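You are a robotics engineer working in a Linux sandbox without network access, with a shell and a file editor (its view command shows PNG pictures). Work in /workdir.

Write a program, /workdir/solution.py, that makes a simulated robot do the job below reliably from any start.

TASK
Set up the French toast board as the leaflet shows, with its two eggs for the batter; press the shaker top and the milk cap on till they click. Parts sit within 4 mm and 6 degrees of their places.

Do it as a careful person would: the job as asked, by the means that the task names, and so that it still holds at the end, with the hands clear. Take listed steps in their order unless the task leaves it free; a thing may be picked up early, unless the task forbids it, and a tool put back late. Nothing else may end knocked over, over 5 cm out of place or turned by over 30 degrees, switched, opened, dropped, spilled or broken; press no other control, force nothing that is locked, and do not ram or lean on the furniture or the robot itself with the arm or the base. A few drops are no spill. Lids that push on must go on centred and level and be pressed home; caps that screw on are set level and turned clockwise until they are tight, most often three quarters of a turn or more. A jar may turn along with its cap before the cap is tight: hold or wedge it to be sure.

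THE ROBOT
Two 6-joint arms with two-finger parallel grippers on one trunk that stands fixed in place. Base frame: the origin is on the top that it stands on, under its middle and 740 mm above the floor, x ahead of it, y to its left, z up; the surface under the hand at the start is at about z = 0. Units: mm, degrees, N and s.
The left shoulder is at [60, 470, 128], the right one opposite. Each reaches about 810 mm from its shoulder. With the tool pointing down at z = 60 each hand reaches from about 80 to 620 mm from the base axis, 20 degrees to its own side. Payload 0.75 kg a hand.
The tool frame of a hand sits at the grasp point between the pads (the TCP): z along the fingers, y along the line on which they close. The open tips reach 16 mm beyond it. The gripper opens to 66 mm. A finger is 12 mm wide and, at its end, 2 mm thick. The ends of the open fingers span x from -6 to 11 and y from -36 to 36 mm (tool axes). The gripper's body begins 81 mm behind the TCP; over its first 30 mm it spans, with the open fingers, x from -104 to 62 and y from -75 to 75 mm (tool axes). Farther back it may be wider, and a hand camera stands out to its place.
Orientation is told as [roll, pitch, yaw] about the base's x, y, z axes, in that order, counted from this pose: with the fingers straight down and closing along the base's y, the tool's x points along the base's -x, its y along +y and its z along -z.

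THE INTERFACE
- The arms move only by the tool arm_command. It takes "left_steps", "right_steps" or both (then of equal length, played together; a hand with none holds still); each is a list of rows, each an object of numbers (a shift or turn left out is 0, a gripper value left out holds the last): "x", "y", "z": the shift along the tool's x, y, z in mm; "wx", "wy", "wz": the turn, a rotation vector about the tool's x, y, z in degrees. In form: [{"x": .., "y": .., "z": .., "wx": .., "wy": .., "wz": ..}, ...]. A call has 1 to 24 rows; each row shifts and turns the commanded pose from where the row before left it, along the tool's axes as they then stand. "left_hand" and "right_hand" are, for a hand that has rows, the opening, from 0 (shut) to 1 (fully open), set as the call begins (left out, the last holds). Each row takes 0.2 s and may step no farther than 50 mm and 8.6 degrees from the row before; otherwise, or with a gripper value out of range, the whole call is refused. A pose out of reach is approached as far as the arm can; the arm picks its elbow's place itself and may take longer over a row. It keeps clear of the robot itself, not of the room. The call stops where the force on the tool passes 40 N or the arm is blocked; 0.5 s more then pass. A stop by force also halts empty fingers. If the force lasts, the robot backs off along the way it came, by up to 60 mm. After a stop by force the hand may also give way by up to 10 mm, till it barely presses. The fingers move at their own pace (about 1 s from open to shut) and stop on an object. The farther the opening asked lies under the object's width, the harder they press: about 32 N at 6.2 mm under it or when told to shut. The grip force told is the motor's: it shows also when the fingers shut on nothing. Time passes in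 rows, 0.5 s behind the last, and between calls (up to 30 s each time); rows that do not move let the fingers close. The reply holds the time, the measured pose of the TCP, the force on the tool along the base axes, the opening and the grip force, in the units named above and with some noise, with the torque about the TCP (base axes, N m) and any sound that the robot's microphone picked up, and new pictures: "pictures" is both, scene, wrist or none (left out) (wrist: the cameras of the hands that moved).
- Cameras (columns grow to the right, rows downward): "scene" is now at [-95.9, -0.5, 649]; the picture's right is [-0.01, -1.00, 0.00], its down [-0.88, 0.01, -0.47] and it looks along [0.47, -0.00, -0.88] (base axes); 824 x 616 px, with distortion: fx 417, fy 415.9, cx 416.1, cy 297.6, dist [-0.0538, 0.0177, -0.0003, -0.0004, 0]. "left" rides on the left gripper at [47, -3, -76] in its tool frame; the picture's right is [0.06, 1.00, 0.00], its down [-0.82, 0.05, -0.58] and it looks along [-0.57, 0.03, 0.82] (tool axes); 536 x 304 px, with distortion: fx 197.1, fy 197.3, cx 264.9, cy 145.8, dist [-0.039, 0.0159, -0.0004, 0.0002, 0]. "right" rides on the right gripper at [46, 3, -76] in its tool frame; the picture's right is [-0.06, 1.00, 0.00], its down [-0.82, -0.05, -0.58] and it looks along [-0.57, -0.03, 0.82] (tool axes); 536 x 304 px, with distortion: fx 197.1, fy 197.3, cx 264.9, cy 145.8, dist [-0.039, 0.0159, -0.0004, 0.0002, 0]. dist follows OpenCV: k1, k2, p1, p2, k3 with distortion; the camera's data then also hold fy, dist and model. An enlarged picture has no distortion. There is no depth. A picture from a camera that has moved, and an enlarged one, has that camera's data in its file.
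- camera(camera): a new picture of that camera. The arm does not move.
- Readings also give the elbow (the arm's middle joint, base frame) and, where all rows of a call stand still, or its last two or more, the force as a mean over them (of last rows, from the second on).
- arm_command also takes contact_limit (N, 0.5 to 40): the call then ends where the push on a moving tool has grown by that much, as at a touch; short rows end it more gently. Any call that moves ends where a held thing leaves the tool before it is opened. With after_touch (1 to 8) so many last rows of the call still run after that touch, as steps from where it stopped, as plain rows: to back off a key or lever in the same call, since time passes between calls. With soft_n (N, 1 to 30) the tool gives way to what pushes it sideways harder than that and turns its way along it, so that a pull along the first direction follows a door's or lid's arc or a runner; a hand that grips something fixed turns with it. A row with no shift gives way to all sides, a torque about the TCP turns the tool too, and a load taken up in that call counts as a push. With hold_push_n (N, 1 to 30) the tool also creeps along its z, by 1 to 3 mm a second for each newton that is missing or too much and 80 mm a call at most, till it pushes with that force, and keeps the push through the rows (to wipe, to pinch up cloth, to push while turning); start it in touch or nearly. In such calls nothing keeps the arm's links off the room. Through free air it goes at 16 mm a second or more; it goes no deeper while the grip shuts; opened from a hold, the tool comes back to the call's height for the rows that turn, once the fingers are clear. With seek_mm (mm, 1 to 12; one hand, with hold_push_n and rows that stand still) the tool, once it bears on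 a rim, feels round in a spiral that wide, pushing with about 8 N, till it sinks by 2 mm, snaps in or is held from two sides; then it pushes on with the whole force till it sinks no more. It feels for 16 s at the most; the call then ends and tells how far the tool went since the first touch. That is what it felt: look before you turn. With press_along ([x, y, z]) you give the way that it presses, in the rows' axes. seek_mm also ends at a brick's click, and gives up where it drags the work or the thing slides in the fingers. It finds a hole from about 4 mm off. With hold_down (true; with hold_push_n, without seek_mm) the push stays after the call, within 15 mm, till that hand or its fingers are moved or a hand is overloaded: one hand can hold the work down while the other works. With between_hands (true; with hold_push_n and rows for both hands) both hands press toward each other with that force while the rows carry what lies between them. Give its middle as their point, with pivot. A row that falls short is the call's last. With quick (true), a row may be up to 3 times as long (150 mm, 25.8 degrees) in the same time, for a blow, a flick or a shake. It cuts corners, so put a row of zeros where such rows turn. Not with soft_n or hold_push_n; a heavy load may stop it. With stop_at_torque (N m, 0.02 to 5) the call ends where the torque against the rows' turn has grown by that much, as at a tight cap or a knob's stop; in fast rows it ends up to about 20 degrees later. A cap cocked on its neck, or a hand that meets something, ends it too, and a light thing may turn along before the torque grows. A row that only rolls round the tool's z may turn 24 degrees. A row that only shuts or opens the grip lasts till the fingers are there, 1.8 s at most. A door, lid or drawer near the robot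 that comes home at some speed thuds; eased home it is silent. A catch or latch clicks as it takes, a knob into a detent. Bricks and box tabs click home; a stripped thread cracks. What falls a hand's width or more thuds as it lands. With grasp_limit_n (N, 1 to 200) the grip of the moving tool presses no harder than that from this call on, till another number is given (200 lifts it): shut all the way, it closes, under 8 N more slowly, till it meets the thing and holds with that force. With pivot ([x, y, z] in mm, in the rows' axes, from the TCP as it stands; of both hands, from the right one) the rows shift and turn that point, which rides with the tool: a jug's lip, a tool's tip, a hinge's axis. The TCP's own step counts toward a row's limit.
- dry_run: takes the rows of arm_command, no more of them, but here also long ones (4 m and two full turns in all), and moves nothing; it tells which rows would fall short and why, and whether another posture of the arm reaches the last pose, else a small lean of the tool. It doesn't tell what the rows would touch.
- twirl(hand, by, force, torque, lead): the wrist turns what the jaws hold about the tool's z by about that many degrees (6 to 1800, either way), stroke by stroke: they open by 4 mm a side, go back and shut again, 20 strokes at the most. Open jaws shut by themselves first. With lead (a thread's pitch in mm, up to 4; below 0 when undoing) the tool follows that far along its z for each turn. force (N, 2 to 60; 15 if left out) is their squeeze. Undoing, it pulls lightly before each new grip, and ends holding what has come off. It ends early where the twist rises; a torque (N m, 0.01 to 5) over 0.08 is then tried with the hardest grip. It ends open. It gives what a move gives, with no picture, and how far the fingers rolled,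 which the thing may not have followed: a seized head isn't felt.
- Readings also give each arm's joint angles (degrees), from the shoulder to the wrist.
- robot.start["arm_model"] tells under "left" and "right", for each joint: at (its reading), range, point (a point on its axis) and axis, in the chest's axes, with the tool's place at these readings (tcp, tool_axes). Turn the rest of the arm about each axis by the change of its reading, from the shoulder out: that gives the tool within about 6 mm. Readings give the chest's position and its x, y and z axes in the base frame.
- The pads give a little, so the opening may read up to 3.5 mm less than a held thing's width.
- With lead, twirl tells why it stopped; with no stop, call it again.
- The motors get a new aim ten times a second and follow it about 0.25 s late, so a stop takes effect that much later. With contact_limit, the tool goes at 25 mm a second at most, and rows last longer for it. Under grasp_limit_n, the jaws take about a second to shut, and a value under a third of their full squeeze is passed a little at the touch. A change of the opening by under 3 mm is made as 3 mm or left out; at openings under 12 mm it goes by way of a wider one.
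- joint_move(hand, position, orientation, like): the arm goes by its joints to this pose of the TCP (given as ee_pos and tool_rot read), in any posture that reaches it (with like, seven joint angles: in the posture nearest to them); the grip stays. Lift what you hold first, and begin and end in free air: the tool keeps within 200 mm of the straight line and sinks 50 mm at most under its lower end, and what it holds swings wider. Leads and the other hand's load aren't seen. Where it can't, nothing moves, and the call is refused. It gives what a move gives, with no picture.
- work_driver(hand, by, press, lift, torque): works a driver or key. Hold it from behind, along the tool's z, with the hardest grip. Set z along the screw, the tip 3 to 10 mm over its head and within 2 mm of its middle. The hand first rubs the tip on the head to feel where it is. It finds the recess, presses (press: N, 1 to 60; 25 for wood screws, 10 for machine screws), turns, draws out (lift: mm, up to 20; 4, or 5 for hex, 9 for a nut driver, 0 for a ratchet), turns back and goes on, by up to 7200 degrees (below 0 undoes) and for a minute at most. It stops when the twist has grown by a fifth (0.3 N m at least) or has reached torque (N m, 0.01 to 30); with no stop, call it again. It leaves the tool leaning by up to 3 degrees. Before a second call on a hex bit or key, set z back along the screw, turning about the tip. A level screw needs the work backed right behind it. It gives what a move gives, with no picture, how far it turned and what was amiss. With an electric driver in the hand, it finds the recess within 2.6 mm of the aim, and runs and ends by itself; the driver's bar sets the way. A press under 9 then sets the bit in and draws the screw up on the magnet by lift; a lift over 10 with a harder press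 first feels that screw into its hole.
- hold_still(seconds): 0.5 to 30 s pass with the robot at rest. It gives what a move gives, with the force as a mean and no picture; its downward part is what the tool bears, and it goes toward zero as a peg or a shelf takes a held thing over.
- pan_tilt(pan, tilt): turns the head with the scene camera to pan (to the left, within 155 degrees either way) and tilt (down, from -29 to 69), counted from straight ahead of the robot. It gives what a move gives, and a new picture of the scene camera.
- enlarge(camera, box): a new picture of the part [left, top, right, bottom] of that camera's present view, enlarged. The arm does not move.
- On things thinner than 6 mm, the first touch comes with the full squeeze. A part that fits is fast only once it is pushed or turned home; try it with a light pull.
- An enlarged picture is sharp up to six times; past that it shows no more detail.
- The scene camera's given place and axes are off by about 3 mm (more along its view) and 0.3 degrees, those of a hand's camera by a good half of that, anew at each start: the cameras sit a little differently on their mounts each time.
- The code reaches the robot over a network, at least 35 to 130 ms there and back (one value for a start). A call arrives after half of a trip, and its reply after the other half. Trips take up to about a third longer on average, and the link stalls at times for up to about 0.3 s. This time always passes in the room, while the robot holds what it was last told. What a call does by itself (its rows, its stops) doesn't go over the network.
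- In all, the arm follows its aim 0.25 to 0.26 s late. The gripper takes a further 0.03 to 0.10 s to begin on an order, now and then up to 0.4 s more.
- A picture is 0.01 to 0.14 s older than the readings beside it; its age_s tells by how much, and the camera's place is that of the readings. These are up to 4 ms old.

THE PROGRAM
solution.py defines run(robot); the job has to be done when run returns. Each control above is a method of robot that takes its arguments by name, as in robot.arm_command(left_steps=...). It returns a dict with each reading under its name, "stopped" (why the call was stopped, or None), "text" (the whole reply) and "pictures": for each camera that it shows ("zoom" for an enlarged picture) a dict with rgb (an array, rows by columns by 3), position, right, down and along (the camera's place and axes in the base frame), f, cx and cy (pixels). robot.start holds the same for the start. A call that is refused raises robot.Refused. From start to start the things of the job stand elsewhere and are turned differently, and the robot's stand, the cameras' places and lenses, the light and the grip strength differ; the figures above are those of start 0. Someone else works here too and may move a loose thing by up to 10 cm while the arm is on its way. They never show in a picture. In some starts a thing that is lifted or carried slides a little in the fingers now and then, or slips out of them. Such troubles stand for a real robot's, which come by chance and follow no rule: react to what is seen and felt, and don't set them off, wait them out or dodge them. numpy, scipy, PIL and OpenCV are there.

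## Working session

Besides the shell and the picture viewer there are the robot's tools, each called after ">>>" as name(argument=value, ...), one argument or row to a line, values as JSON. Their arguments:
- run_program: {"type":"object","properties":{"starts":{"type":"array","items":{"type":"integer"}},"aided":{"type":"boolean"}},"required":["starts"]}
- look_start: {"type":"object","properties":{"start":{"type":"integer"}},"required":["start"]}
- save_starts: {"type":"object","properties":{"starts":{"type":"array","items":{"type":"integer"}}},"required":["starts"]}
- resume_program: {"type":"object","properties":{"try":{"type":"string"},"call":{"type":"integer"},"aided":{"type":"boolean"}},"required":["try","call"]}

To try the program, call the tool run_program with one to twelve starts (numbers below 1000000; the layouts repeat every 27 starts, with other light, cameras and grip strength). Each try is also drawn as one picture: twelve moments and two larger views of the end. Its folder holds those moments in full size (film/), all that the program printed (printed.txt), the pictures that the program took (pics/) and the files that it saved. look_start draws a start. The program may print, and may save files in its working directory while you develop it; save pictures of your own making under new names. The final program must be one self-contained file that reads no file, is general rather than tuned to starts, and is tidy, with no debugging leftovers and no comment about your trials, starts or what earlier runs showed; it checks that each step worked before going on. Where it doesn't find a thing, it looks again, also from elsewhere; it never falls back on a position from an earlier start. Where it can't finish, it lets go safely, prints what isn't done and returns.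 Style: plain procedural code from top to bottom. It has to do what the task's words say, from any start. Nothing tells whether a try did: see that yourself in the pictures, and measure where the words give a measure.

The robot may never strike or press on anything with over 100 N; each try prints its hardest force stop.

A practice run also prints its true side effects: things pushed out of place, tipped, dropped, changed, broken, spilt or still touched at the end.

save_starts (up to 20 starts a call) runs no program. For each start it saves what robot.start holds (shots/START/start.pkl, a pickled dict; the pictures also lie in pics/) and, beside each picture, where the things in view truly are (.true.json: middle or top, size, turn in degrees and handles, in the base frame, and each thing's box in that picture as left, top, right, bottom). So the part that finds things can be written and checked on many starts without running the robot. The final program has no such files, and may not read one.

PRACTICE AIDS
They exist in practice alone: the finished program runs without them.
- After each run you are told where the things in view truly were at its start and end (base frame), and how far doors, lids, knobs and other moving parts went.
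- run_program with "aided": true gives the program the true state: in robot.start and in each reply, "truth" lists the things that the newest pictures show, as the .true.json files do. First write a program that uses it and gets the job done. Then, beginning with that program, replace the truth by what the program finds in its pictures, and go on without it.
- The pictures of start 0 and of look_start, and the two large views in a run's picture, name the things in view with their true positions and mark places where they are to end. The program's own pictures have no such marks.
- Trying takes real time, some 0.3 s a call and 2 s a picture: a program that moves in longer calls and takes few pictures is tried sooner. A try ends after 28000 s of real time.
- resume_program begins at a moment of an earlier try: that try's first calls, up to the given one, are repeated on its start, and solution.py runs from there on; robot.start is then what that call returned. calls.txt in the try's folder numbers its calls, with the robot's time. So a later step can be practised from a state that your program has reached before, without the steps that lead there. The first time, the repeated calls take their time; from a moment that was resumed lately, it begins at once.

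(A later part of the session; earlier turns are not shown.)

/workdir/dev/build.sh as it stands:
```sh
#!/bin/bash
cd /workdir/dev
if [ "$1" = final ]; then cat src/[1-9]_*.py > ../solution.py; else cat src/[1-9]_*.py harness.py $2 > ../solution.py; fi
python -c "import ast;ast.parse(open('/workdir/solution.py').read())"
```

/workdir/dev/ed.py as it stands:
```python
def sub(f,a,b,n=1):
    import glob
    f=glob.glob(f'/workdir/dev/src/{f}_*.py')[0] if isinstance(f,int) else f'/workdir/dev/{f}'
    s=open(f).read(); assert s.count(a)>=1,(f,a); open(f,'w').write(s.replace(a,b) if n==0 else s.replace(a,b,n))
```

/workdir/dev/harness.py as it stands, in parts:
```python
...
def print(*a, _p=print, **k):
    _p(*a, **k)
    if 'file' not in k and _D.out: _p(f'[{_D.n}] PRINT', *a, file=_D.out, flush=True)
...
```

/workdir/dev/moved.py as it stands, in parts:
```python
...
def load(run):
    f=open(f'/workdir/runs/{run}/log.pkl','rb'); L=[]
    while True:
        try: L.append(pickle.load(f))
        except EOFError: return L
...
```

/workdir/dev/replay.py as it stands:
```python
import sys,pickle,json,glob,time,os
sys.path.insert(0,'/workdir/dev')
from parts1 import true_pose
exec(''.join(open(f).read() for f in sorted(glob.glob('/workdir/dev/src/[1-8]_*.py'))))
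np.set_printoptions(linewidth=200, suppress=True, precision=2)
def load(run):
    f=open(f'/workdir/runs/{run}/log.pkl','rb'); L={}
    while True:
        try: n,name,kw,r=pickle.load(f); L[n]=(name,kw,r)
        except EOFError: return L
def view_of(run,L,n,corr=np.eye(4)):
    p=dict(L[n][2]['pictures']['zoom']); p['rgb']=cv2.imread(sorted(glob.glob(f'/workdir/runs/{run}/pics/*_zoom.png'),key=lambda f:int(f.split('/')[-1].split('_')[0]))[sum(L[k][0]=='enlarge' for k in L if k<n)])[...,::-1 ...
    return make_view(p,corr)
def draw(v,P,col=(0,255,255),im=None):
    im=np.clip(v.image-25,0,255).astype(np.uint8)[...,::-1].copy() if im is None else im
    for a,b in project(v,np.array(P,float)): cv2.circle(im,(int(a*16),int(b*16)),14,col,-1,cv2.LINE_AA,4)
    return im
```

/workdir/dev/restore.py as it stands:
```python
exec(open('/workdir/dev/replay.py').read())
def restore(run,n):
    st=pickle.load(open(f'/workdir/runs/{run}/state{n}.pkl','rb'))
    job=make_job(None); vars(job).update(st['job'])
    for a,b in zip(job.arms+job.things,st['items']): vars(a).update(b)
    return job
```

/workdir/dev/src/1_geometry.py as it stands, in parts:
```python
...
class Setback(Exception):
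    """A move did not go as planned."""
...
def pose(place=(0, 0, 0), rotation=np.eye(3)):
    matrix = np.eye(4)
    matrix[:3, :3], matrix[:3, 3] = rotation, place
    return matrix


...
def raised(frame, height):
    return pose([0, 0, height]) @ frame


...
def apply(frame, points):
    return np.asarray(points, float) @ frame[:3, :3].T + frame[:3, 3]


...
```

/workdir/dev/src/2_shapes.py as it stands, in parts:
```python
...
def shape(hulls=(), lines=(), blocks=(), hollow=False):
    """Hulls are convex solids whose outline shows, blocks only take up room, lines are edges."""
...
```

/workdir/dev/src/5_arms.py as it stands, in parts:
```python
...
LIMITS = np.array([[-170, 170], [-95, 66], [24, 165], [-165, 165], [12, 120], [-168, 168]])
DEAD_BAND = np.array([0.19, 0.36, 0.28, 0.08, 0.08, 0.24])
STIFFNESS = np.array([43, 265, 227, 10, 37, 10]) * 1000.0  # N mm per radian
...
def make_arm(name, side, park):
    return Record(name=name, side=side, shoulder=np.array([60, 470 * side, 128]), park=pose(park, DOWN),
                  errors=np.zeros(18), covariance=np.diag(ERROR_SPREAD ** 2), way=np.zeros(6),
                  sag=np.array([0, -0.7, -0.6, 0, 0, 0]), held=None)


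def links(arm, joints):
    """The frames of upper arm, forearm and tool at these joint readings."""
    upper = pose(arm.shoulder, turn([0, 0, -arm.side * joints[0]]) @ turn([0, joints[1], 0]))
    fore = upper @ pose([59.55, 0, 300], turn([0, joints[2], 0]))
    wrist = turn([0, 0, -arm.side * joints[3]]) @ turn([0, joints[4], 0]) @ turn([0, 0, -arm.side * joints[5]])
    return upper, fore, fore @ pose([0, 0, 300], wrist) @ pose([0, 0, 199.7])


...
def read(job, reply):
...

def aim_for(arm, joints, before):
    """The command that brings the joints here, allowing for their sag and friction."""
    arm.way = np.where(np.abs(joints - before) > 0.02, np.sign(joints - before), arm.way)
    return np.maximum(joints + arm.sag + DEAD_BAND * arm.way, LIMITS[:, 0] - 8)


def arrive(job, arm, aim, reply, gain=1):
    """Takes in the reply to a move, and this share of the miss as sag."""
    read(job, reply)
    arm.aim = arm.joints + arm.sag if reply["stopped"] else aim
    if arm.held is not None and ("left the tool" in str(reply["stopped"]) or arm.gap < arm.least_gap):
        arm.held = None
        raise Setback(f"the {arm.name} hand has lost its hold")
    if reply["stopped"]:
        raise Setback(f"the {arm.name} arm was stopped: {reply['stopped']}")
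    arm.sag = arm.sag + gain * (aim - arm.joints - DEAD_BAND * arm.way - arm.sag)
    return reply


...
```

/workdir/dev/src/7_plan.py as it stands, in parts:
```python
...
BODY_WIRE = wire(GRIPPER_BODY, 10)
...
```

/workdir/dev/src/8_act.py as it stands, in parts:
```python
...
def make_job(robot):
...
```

View /workdir/dev/a.png

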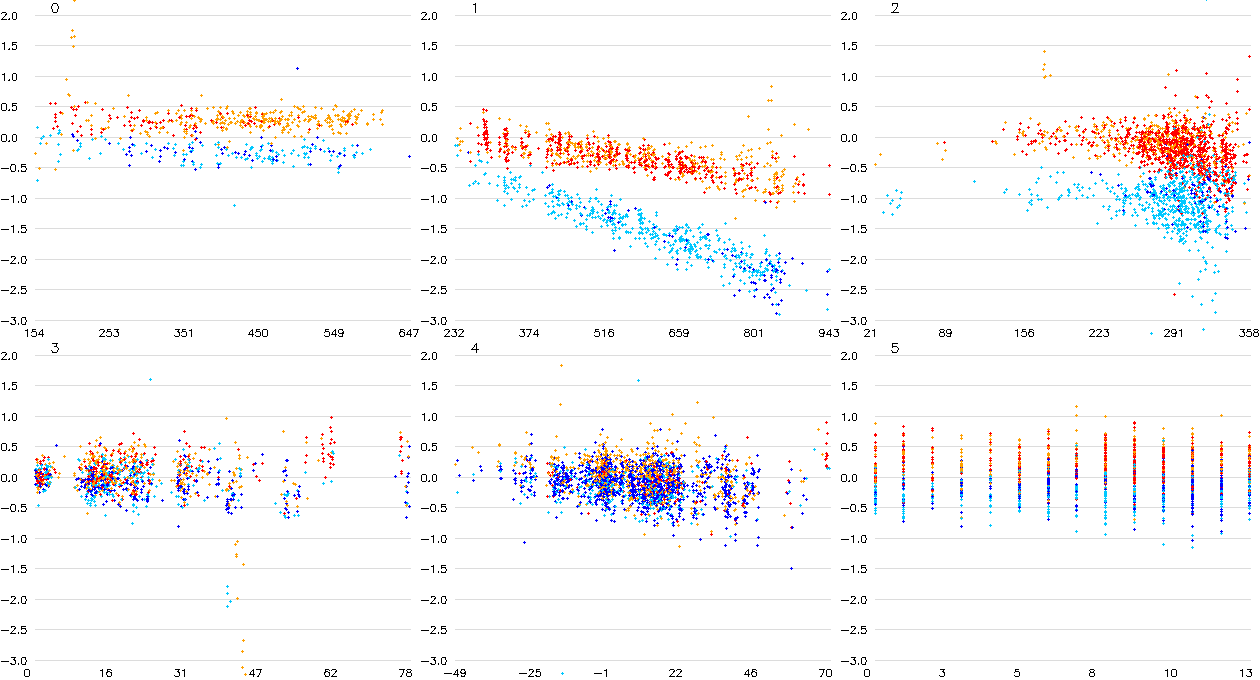

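```bash
cd /workdir/dev; cat > t.py <<'EOF'
exec(open('/workdir/dev/restore.py').read())
run='022_start13'; L=load(run); job=make_job(None)
Q=[];J=[];P=[]
for n in range(340,400):
    r=L[n][2]
    if 'left_ee_pos' in r:
        read(job,r); Q.append(job.arms[0].joints); J.append(r['left_joint angles']); P.append([*r['left_ee_pos'],*r['left_tool_rot']])
print(np.std(Q,0),np.std(J,0),np.std(P,0)); print(np.mean(Q,0),np.mean(J,0))
for n in range(366,382):
    r=L[n][2]
    if 'left_ee_pos' in r:
        read(job,r); print(n,job.arms[1].joints,r['right_joint angles'],r['right_tool_rot'],r['right_ee_pos'])
print(L[366][2].keys())
EOF
python t.py
```

```text
[0.03 0.01 0.01 0.   0.01 0.03] [0.03 0.   0.   0.   0.   0.   0.  ] [0.04 0.09 0.05 0.   0.   0.  ]
[-29.44 -35.79 114.8   -2.89 102.26 -32.97] [-29.51 -35.7    0.   114.8   -2.9  102.2  -33.1 ]
366 [ 70.68  37.98  52.02 -11.87  62.37  30.48] [70.7, 38.1, 0.0, 51.9, -11.8, 62.5, 30.4] [3.5, -29.7, 42.2] [300.8, 107.0, 154.7]
367 [ 70.67  38.06  52.35 -11.65  62.55  30.13] [70.7, 38.0, 0.0, 52.4, -11.6, 62.5, 30.1] [3.2, -29.1, 42.6] [299.9, 105.7, 151.1]
368 [ 70.64  38.03  52.39 -11.77  62.13  30.31] [70.7, 38.0, 0.0, 52.4, -11.8, 62.2, 30.3] [3.4, -29.5, 42.4] [300.8, 106.6, 151.9]
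369 [ 70.67  38.    52.94 -11.47  61.21  30.27] [70.7, 38.0, 0.0, 52.9, -11.4, 61.3, 30.2] [3.9, -29.7, 42.4] [299.7, 108.2, 149.8]
370 [ 70.69  38.04  52.89 -11.95  61.59  30.27] [70.7, 38.0, 0.0, 52.9, -11.9, 61.6, 30.2] [3.2, -29.6, 42.7] [300.7, 106.8, 149.3]
371 [ 70.69  38.11  52.69 -12.01  61.51  30.52] [70.7, 38.1, 0.0, 52.9, -12.0, 61.3, 30.4] [3.4, -29.8, 42.4] [301.1, 107.6, 150.1]
372 [ 70.7   38.01  52.85 -11.91  61.63  30.51] [70.7, 38.0, 0.0, 52.8, -11.8, 61.7, 30.4] [3.4, -29.6, 42.4] [300.4, 106.9, 149.9]
373 [ 70.68  37.95  52.13 -11.8   62.51  30.04] [70.7, 38.0, 0.0, 52.0, -11.8, 62.7, 30.0] [3.2, -29.5, 42.7] [300.4, 106.3, 154.0]
374 [ 70.7   37.96  52.02 -11.8   62.6   30.04] [70.7, 38.0, 0.0, 51.9, -11.8, 62.7, 30.0] [3.2, -29.5, 42.7] [300.3, 106.4, 154.4]
377 [ 70.72  38.03  51.41 -11.59  62.59  30.01] [70.7, 38.0, 0.0, 51.5, -11.5, 62.6, 30.0] [3.7, -29.9, 42.5] [300.1, 108.5, 157.8]
378 [ 70.71  37.98  51.01 -11.27  63.25  29.63] [70.7, 38.0, 0.0, 50.9, -11.2, 63.4, 29.5] [3.7, -29.6, 42.7] [299.2, 107.9, 159.8]
379 [ 70.72  37.99  50.93 -11.69  63.65  29.65] [70.7, 38.0, 0.0, 50.9, -11.7, 63.7, 29.5] [3.1, -29.5, 42.9] [300.1, 106.5, 159.8]
380 [ 70.74  38.35  50.3  -11.7   63.6   29.69] [70.7, 38.3, 0.0, 50.3, -11.6, 63.7, 29.5] [3.3, -29.8, 42.8] [300.6, 108.7, 160.4]
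381 [ 70.71  38.27  49.45 -11.38  64.75  29.29] [70.7, 38.3, 0.0, 49.4, -11.4, 64.8, 29.2] [3.3, -29.5, 42.9] [299.9, 107.7, 165.1]
dict_keys(['stopped', 'text', 'time', 'left_ee_pos', 'left_tool_rot', 'left_wrist_force', 'left_wrist_torque', 'left_finger_gap', 'left_grasp_force', 'left_joint angles', 'left_elbow', 'right_ee_pos', 'right_tool_rot', 'right_wrist_force', 'right_wrist_torque', 'right_finger_gap', 'right_grasp_force', 'right_joint angles', 'right_elbow', "right joints allow a turn about the tool's z of", 'chest position', 'chest axes', 'head pan, tilt', 'truth', 'pictures'])
```

```bash
cd /workdir/dev; cat > t.py <<'EOF'
exec(open('/workdir/dev/restore.py').read())
rows=pickle.load(open('fric.pkl','rb')); job=make_job(None); ims=[]
for j in range(6):
    X=[]
    for ri,ai,n,q,e,dq,mono,k,gap,gf,fz in rows:
        if abs(dq[j])>0.8 and mono[j] and fz<3 and gf<1:
            arm=job.arms[ai]; up,fo,to=links(arm,q); sh=arm.shoulder
            rad=lambda p:np.hypot(*(p-sh)[:2])
            el=fo[:3,3]; wr=apply(fo,[0,0,300]); com=apply(to,[0,0,-120])
            X.append((rad(wr),rad(com),rad(com)-rad(el),e[j],np.sign(dq[j]),ri*2+ai,k))
    X=np.array(X); s=X[:,4]; y=X[:,3]
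    for nm,x in (('none',None),('wr',X[:,0]),('com',X[:,1]),('el',X[:,2])):
        A=np.column_stack([s*0+1,s] if x is None else [s*0+1,s,x/100,s*x/100]); w=np.ones(len(y),bool)
        for _ in range(3):
            c=np.linalg.lstsq(A[w],y[w],rcond=None)[0]; r=y-A@c; w=np.abs(r)<3*r[w].std()
        r2=np.concatenate([ (lambda m: r[m]-np.column_stack([s[m]*0+1,s[m]])@np.linalg.lstsq(np.column_stack([s[m]*0+1,s[m]]),r[m],rcond=None)[0])((X[:,5]==g)&w) for g in np.unique(X[:,5]) if ((X[:,5]==g)&w).sum()>8])
        print(j,nm,len(y),c.round(3).tolist(),round(r[w].std(),3),round(r2.std(),3))
EOF
python t.py
```

```text
Traceback (most recent call last):
  File "/workdir/dev/t.py", line 16, in <module>
    r2=np.concatenate([ (lambda m: r[m]-np.column_stack([s[m]*0+1,s[m]])@np.linalg.lstsq(np.column_stack([s[m]*0+1,s[m]]),r[m],rcond=None)[0])((X[:,5]==g)&w) for g in np.unique(X[:,5]) if ((X[:,5]==g)&w).sum()>8])
ValueError: need at least one array to concatenate
```

```bash
cd /workdir/dev; sed -i 's/abs(dq\[j\])>0.8 and mono\[j\] and fz<3 and gf<1/abs(dq[j])>0.5 and mono[j] and fz<3 and gf<1/; s/.sum()>8\])/.sum()>4])/' t.py; python t.py
```

```text
0 none 138 [0.003, 0.282] 0.152 0.134
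0 wr 138 [0.049, 0.219, -0.011, 0.016] 0.151 0.134
0 com 138 [0.048, 0.227, -0.011, 0.013] 0.151 0.134
0 el 138 [0.057, 0.294, -0.02, -0.005] 0.152 0.133
1 none 582 [-0.951, 0.729] 0.303 0.254
1 wr 582 [0.245, -0.002, -0.3, 0.15] 0.162 0.153
1 com 582 [0.192, 0.022, -0.281, 0.14] 0.166 0.156
1 el 582 [0.329, -0.242, -0.451, 0.319] 0.219 0.201
2 none 695 [-0.521, 0.481] 0.251 0.234
2 wr 695 [-0.502, 0.644, -0.009, -0.043] 0.253 0.236
2 com 695 [-0.489, 0.644, -0.012, -0.043] 0.252 0.235
2 el 695 [-0.328, 0.714, -0.073, -0.088] 0.251 0.234
3 none 269 [0.019, 0.093] 0.262 0.211
3 wr 269 [-0.041, 0.276, 0.016, -0.056] 0.255 0.209
3 com 269 [-0.093, 0.239, 0.029, -0.045] 0.254 0.21
3 el 269 [-0.135, 0.241, 0.055, -0.061] 0.257 0.212
4 none 859 [-0.05, 0.076] 0.236 0.228
4 wr 859 [0.071, 0.152, -0.03, -0.016] 0.236 0.229
4 com 859 [0.107, 0.145, -0.04, -0.013] 0.235 0.228
4 el 859 [0.213, 0.032, -0.099, 0.022] 0.23 0.223
5 none 463 [0.01, 0.215] 0.264 0.243
5 wr 463 [0.043, 0.175, -0.009, 0.011] 0.264 0.243
5 com 463 [0.054, 0.18, -0.012, 0.01] 0.261 0.24
5 el 463 [-0.009, 0.178, 0.008, 0.014] 0.265 0.244
```

```bash
cd /workdir/dev; cat > e.py <<'EOF'
from ed import sub
sub(5,'''DEAD_BAND = np.array([0.19, 0.36, 0.28, 0.08, 0.08, 0.24])''','''DEAD_BAND = np.array([0.24, 0, 0.4, 0.08, 0.08, 0.22])''')
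sub(5,'''sag=np.array([0, -0.7, -0.6, 0, 0, 0])''','''sag=np.array([0, 0.25, -0.5, 0, 0, 0])''')
sub(5,'''def aim_for(arm, joints, before):
    """The command that brings the joints here, allowing for their sag and friction."""
    arm.way = np.where(np.abs(joints - before) > 0.02, np.sign(joints - before), arm.way)
    return np.maximum(joints + arm.sag + DEAD_BAND * arm.way, LIMITS[:, 0] - 8)
''','''def lead(arm, joints, way):
    """How far the command has to lead joints that move this way. The shoulder's load grows with the reach."""
    reach = np.hypot(*(apply(links(arm, joints)[1], [0, 0, 300]) - arm.shoulder)[:2])
    return arm.sag + DEAD_BAND * way + [0, reach * (1.35 * way[1] - 3) / 1000, 0, 0, 0, 0]


def aim_for(arm, joints, before):
    """The command that brings the joints here, allowing for their sag and friction."""
    arm.way = np.where(np.abs(joints - before) > 0.02, np.sign(joints - before), arm.way)
    return np.maximum(joints + lead(arm, joints, arm.way), LIMITS[:, 0] - 8)
''')
sub(5,'''arm.aim = arm.joints + arm.sag if reply["stopped"] else aim''','''arm.aim = arm.joints + lead(arm, arm.joints, np.zeros(6)) if reply["stopped"] else aim''')
sub(5,'''gain * (aim - arm.joints - DEAD_BAND * arm.way - arm.sag)''','''gain * (aim - arm.joints - lead(arm, arm.joints, arm.way))''')
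EOF
python e.py; rm -f a.png; ls ../runs/022_start13/o066*; cp ../runs/022_start13/o0663_fit.jpg a.jpg; cat > t.py <<'EOF'
exec(open('/workdir/dev/restore.py').read())
run='022_start13'; L=load(run); job=restore(run,636)
ims=[np.clip(view_of(run,L,n).image-25,0,255).astype(np.uint8)[...,::-1] for n in (662,663)]
cv2.imwrite('a.png',np.hstack([cv2.resize(i,(int(i.shape[1]*450/i.shape[0]),450)) for i in ims]))
EOF
python t.py
```

```text
../runs/022_start13/o0662_cal.jpg
../runs/022_start13/o0663_fit.jpg
```

View /workdir/dev/a.png

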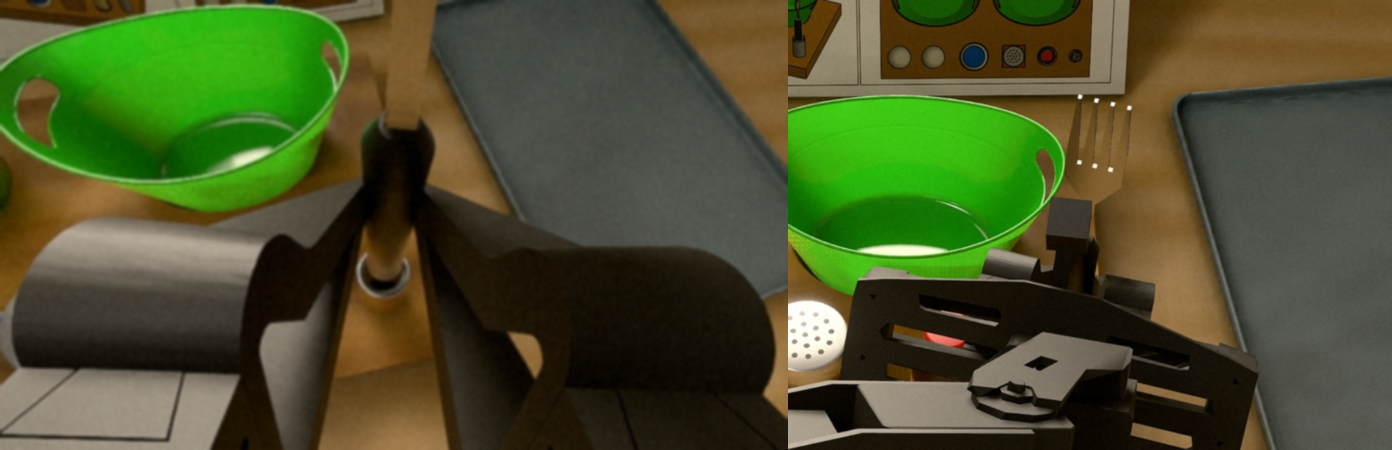

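```bash
cd /workdir/dev; cat > e.py <<'EOF'
from ed import sub
sub(7,'''apply(tool, BODY_WIRE) - [0, 0, above + 5],''','''apply(tool, BODY_WIRE) - [0, 0, above + 12],''')
sub(8,'''    if fit.trust < 0.5:
        raise Setback(f"the {thing.name} is not in the hand''','''    if fit.trust < 0.42:
        raise Setback(f"the {thing.name} is not in the hand''')
sub(8,'''todo[0].attempts == 6:''','''todo[0].attempts == 8:''')
EOF
python e.py; cat testplan.py | head -50; (python testplan.py "range(0,27,2)" > p0.txt 2>&1 &  python testplan.py "range(1,27,2)" > p1.txt 2>&1; wait); cat p0.txt p1.txt | cut -c1-260
```

```text
import sys,pickle,json,glob,time
sys.path.insert(0,'/workdir/dev')
from parts1 import true_pose
exec(''.join(open(f).read() for f in sorted(glob.glob('/workdir/dev/src/[1-7]_*.py'))))
np.set_printoptions(linewidth=200, suppress=True, precision=2)
NAMES={'station board':'board','egg tray':'tray','milk and spice tray':'tray','dipping tub':'tub','vanilla bottle':'vanilla','milk bottle cap':'cap','square cinnamon shaker':'shaker','small milk bottle':'milk','white egg':'egg','beating fork':'fork','shaker top':'top'}
def in_reach(*a): return True
def layout(s):
    tr=json.load(open(glob.glob(f'/workdir/shots/{s}/pics/*scene.true.json')[0])); tr=tr if isinstance(tr,list) else tr['things']
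    job=Record(arms=[make_arm('left',1,[200,560,260]),make_arm('right',-1,[250,-480,300])])
    job.things=[Record(name=NAMES[t['name']],kind=KINDS[NAMES[t['name']]],pose=true_pose(t),failures=[],entry=14) for t in tr if t['name'] in NAMES]
    job.board=job.things[0]; job.parts=[]
    for a in job.arms: a.joints=joints_for(a,a.park); a.gap=66
    return job
def steps_of(job):
    B=job.things[0].pose; by=lambda n:[t for t in job.things if t.name==n]
    steps=[]
    for n,ats in (('tub',OVALS),('egg',EGG_HOLES)):
        ps=[B@pose([*a,16]) for a in ats]; th=by(n)
        if sum(((t.pose-p)[:2,3]**2).sum()**.25 for t,p in zip(th,ps))>sum(((t.pose-p)[:2,3]**2).sum()**.25 for t,p in zip(th[::-1],ps)): th=th[::-1]
        steps+=list(zip(th,ps))
    for n,a,z in (('milk',MILK_HOLE,16),('cap',MILK_HOLE,117),('shaker',SQUARE_HOLE,16),('top',SQUARE_HOLE,83),('vanilla',VANILLA_HOLE,16),('fork',TUBE,30)): steps.append((by(n)[0],B@pose([*a,z])))
    return steps
if __name__=='__main__':
  for s in eval(sys.argv[1]):
    job=layout(s); t0=time.time(); line=[]
    for t,p in steps_of(job):
        for rep in range(3):
            pl=plan_move(job,t,t.pose,p)
            if pl is None:
                pl=plan_relay(job,t,p)
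                if pl is None: line.append(t.name[:4]+':NONE'); break
                line.append(f'RELAY{pl.goal[:2,3].round()}{pl.arm.name[0]}'); t.pose=pl.goal; continue
            line.append(f"{t.name[:4]}:{pl.arm.name[0]}{tilt(-(t.pose@pl.grip)[:3,2]):.0f}"+(f"/{tilt(-(pl.goal@pl.grip)[:3,2]):.0f}" if t.name=='fork' else '')+('!' if pl.gap<pl.width+20 else '')+f"^{max(apply(T@inverse(pl.grip),t.kind.form.points)[:,2].min() for T in pl.across):.0f}"); t.pose=pl.goal
            if not t.kind.period or round(heading(inverse(p)@pl.goal))%t.kind.period==0: break
        t.pose=p
    print(s,round(heading(job.board.pose)),*line,round(time.time()-t0),flush=True)
0 -172 tub:l18^47 tub:r16^47 egg:l0^46 egg:l12^46 milk:r32^110 cap:r32^143 shak:r22^110 top:r22^111 vani:r12^110 fork:l31/62^85 fork:l12/12^32 8
2 172 tub:r23^47 tub:l14^47 egg:l22^46 egg:l22^46 milk:r12^110 cap:r22^146 shak:r0^110 top:r12^114 vani:r0^110 fork:l31/62^90 fork:r32/32^32 fork:r32/32^32 8
4 -9 tub:l18^47 tub:r20^88 egg:l12^100 egg:l0^100 milk:r12^47 cap:r12^149 shak:r12^47 top:r12^114 vani:r12^47 fork:l31/62^93 fork:l32/32^32 fork:l32/32^32 10
6 -89 tub:l16^47 tub:r15^55 egg:l12^47 egg:l12^55 milk:r12^46 cap:r22^146 shak:r0^46 top:r0^116 vani:r0^85 fork:l54/38!^117 fork:r12/12^32 11
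8 -179 tub:r15^47 tub:l20^97 egg:l32^46 egg:l22^46 milk:r0^110 cap:r22^146 shak:r0^110 top:r0^118 vani:r0^110 fork:l52/38^93 fork:r32/32^32 9
10 -95 tub:l15^47 tub:r15^47 egg:l0^47 egg:l12^54 milk:r22^46 cap:r22^146 shak:r0^46 top:r0^114 vani:r0^88 fork:l38/52^120 fork:r12/12^32 9
12 -155 tub:l15^47 tub:r15^56 egg:l0^46 egg:l12^46 milk:r32^110 cap:r32^143 shak:r22^110 top:r12^114 vani:r0^110 fork:l31/62^88 fork:l32/32^32 fork:l32/32^32 10
14 -92 tub:l14^47 tub:r15^47 egg:l0^47 egg:l12^56 milk:r12^46 cap:r12^146 shak:r0^46 top:r0^114 vani:r0^85 fork:l31/62!^118 fork:r0/0^32 9
16 -15 tub:l14^47 tub:r22^76 egg:l12^110 egg:l22^110 milk:r12^47 cap:r12^146 shak:r12^47 top:r32!^116 vani:r12^47 fork:l31/62^108 fork:l32/32^32 fork:l32/32^32 9
18 96 tub:r18^47 tub:l14^49 egg:l12^46 egg:l12^46 milk:r22^46 cap:r22^146 RELAY[380.   0.]r shak:l12^47 top:r32^117 RELAY[380.   0.]r vani:l12^47 fork:l47/45^88 19
20 0 tub:r15^79 tub:l18^47 RELAY[260.  80.]l egg:r12^110 RELAY[260.  80.]l egg:r12^110 milk:r0^47 cap:r12^149 shak:r0^47 top:r32^111 vani:r0^47 RELAY[265.  80.]l fork:r15/75^109 fork:r22/22^32 23
22 -91 tub:l14^47 tub:r22^51 egg:l0^46 egg:l12^59 milk:r12^88 cap:r12^146 shak:r0^46 top:r0^114 vani:r0^88 RELAY[140.  -5.]l fork:l52/38^123 fork:r0/0^32 29
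24 -94 tub:l16^47 tub:r15^114 egg:l12^47 egg:l12^50 milk:r12^47 cap:r12^146 shak:r0^46 top:r12^114 vani:r0^88 fork:l52/38!^118 fork:r12/12^32 10
26 -91 tub:l16^47 tub:r15^65 egg:l12^46 egg:l12^58 milk:r12^46 cap:r22^146 shak:r0^46 top:r0^114 vani:r0^84 RELAY[140.  -5.]l fork:l52/38^125 fork:r12/12^32 27
1 -97 tub:l14^47 tub:r22^47 egg:l0^47 egg:l12^46 milk:r12^47 cap:r22^146 shak:r0^46 top:r22^114 vani:r0^88 fork:l31/62!^121 fork:r0/0^32 9
3 -91 tub:l14^47 tub:r16^130 egg:l0^46 egg:l12^58 milk:r12^88 cap:r12^146 shak:r0^46 top:r12^115 vani:r0^88 RELAY[140.  -5.]l fork:l52/38^125 fork:r0/0^32 28
5 178 tub:r15^64 tub:l16^47 egg:l12^46 egg:l0^46 milk:r22^110 cap:r22^143 shak:r22^110 top:r32^111 vani:r12^110 fork:l31/62^86 fork:l32/32^32 9
7 -4 tub:r16^52 tub:l18^47 egg:l22^110 egg:l0^110 milk:r0^47 cap:r0^146 shak:r0^47 top:r12^115 vani:r12^47 fork:l31/62^85 fork:r45/45^32 fork:r32/32^32 9
9 -94 tub:l14^47 tub:r18^47 egg:l0^47 egg:l12^47 milk:r12^47 cap:r22^146 shak:r0^46 top:r22^114 vani:r0^88 RELAY[180. -45.]l fork:l52/38^131 fork:r0/0^32 15
11 -90 tub:l15^47 tub:r18^47 egg:l0^47 egg:l12^48 milk:r12^84 cap:r22^146 shak:r0^46 top:r12^114 vani:r0^85 fork:l54/38^119 fork:r0/0^32 10
13 -91 tub:l16^47 tub:r15^57 egg:l12^47 egg:l12^54 milk:r32^46 cap:r32^146 shak:r12^46 top:r22^114 vani:r0^46 fork:l38/52^120 fork:r12/12^32 10
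15 -158 tub:l15^47 tub:r14^107 egg:l12^46 egg:l12^46 milk:r0^110 cap:r12^146 shak:r0^110 top:r0^114 vani:r0^110 RELAY[305.  80.]l fork:r15/75!^145 18
17 -93 tub:l14^48 tub:r22^47 egg:l0^47 egg:l12^52 milk:r12^47 cap:r12^146 shak:r0^46 top:r0^114 vani:r0^88 RELAY[180.  -5.]l fork:l52/38^105 fork:r0/0^32 20
19 -90 tub:l15^47 tub:r15^47 egg:l12^46 egg:l12^78 milk:r22^88 cap:r22^146 shak:r0^88 top:r12^116 vani:r0^88 fork:NONE 21
21 -90 tub:l14^47 tub:r22^50 egg:l0^46 egg:l12^58 milk:r12^88 cap:r12^146 shak:r0^46 top:r0^114 vani:r0^88 fork:l52/38^118 fork:r0/0^32 10
23 -85 tub:l14^47 tub:r15^55 egg:l0^46 egg:l12^62 milk:r12^88 cap:r12^146 shak:r0^46 top:r0^114 vani:r0^47 RELAY[180. -45.]l fork:r15/75^88 16
25 172 tub:r15^68 tub:l18^47 egg:l12^46 egg:l0^46 milk:r32^110 cap:l32^146 shak:r32^110 top:r22^113 vani:r22^110 fork:l38/52^85 10
```

```bash
cd /workdir/dev; cat > e.py <<'EOF'
from ed import sub
sub(7,'''[0, 0, above + 12],''','''[0, 0, above + 5],''')
sub(7,'''product((tool @ pose([0, 0, -40]), raised(tool, 30)), (25, 5))''','''product((raised(tool @ pose([0, 0, -40]), 8), raised(tool, 30)), (25, 5))''')
EOF
python e.py; ./build.sh; (python testplan.py "range(0,27,2)" > p0.txt 2>&1 &  python testplan.py "range(1,27,2)" > p1.txt 2>&1; wait); cat p0.txt p1.txt | grep -E "RELAY|NONE|Error" | cut -c1-260
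```

```text
18 96 tub:r18^47 tub:l14^49 egg:l12^46 egg:l12^46 milk:r22^46 cap:r22^146 RELAY[380.   0.]r shak:l12^47 top:l32^148 vani:r54^96 fork:l47/45^88 10
20 0 tub:r15^79 tub:l18^47 egg:l22^109 egg:l22!^110 milk:r0^47 cap:r12^149 shak:r0^47 top:r32^111 vani:r0^47 RELAY[305.  80.]l fork:r15/75^108 fork:r22/22^32 12
23 -85 tub:l14^47 tub:r15^55 egg:l0^46 egg:l12^62 milk:r12^88 cap:r12^146 shak:r0^46 top:r0^114 vani:r0^47 RELAY[180. -45.]l fork:r15/75^86 15
```

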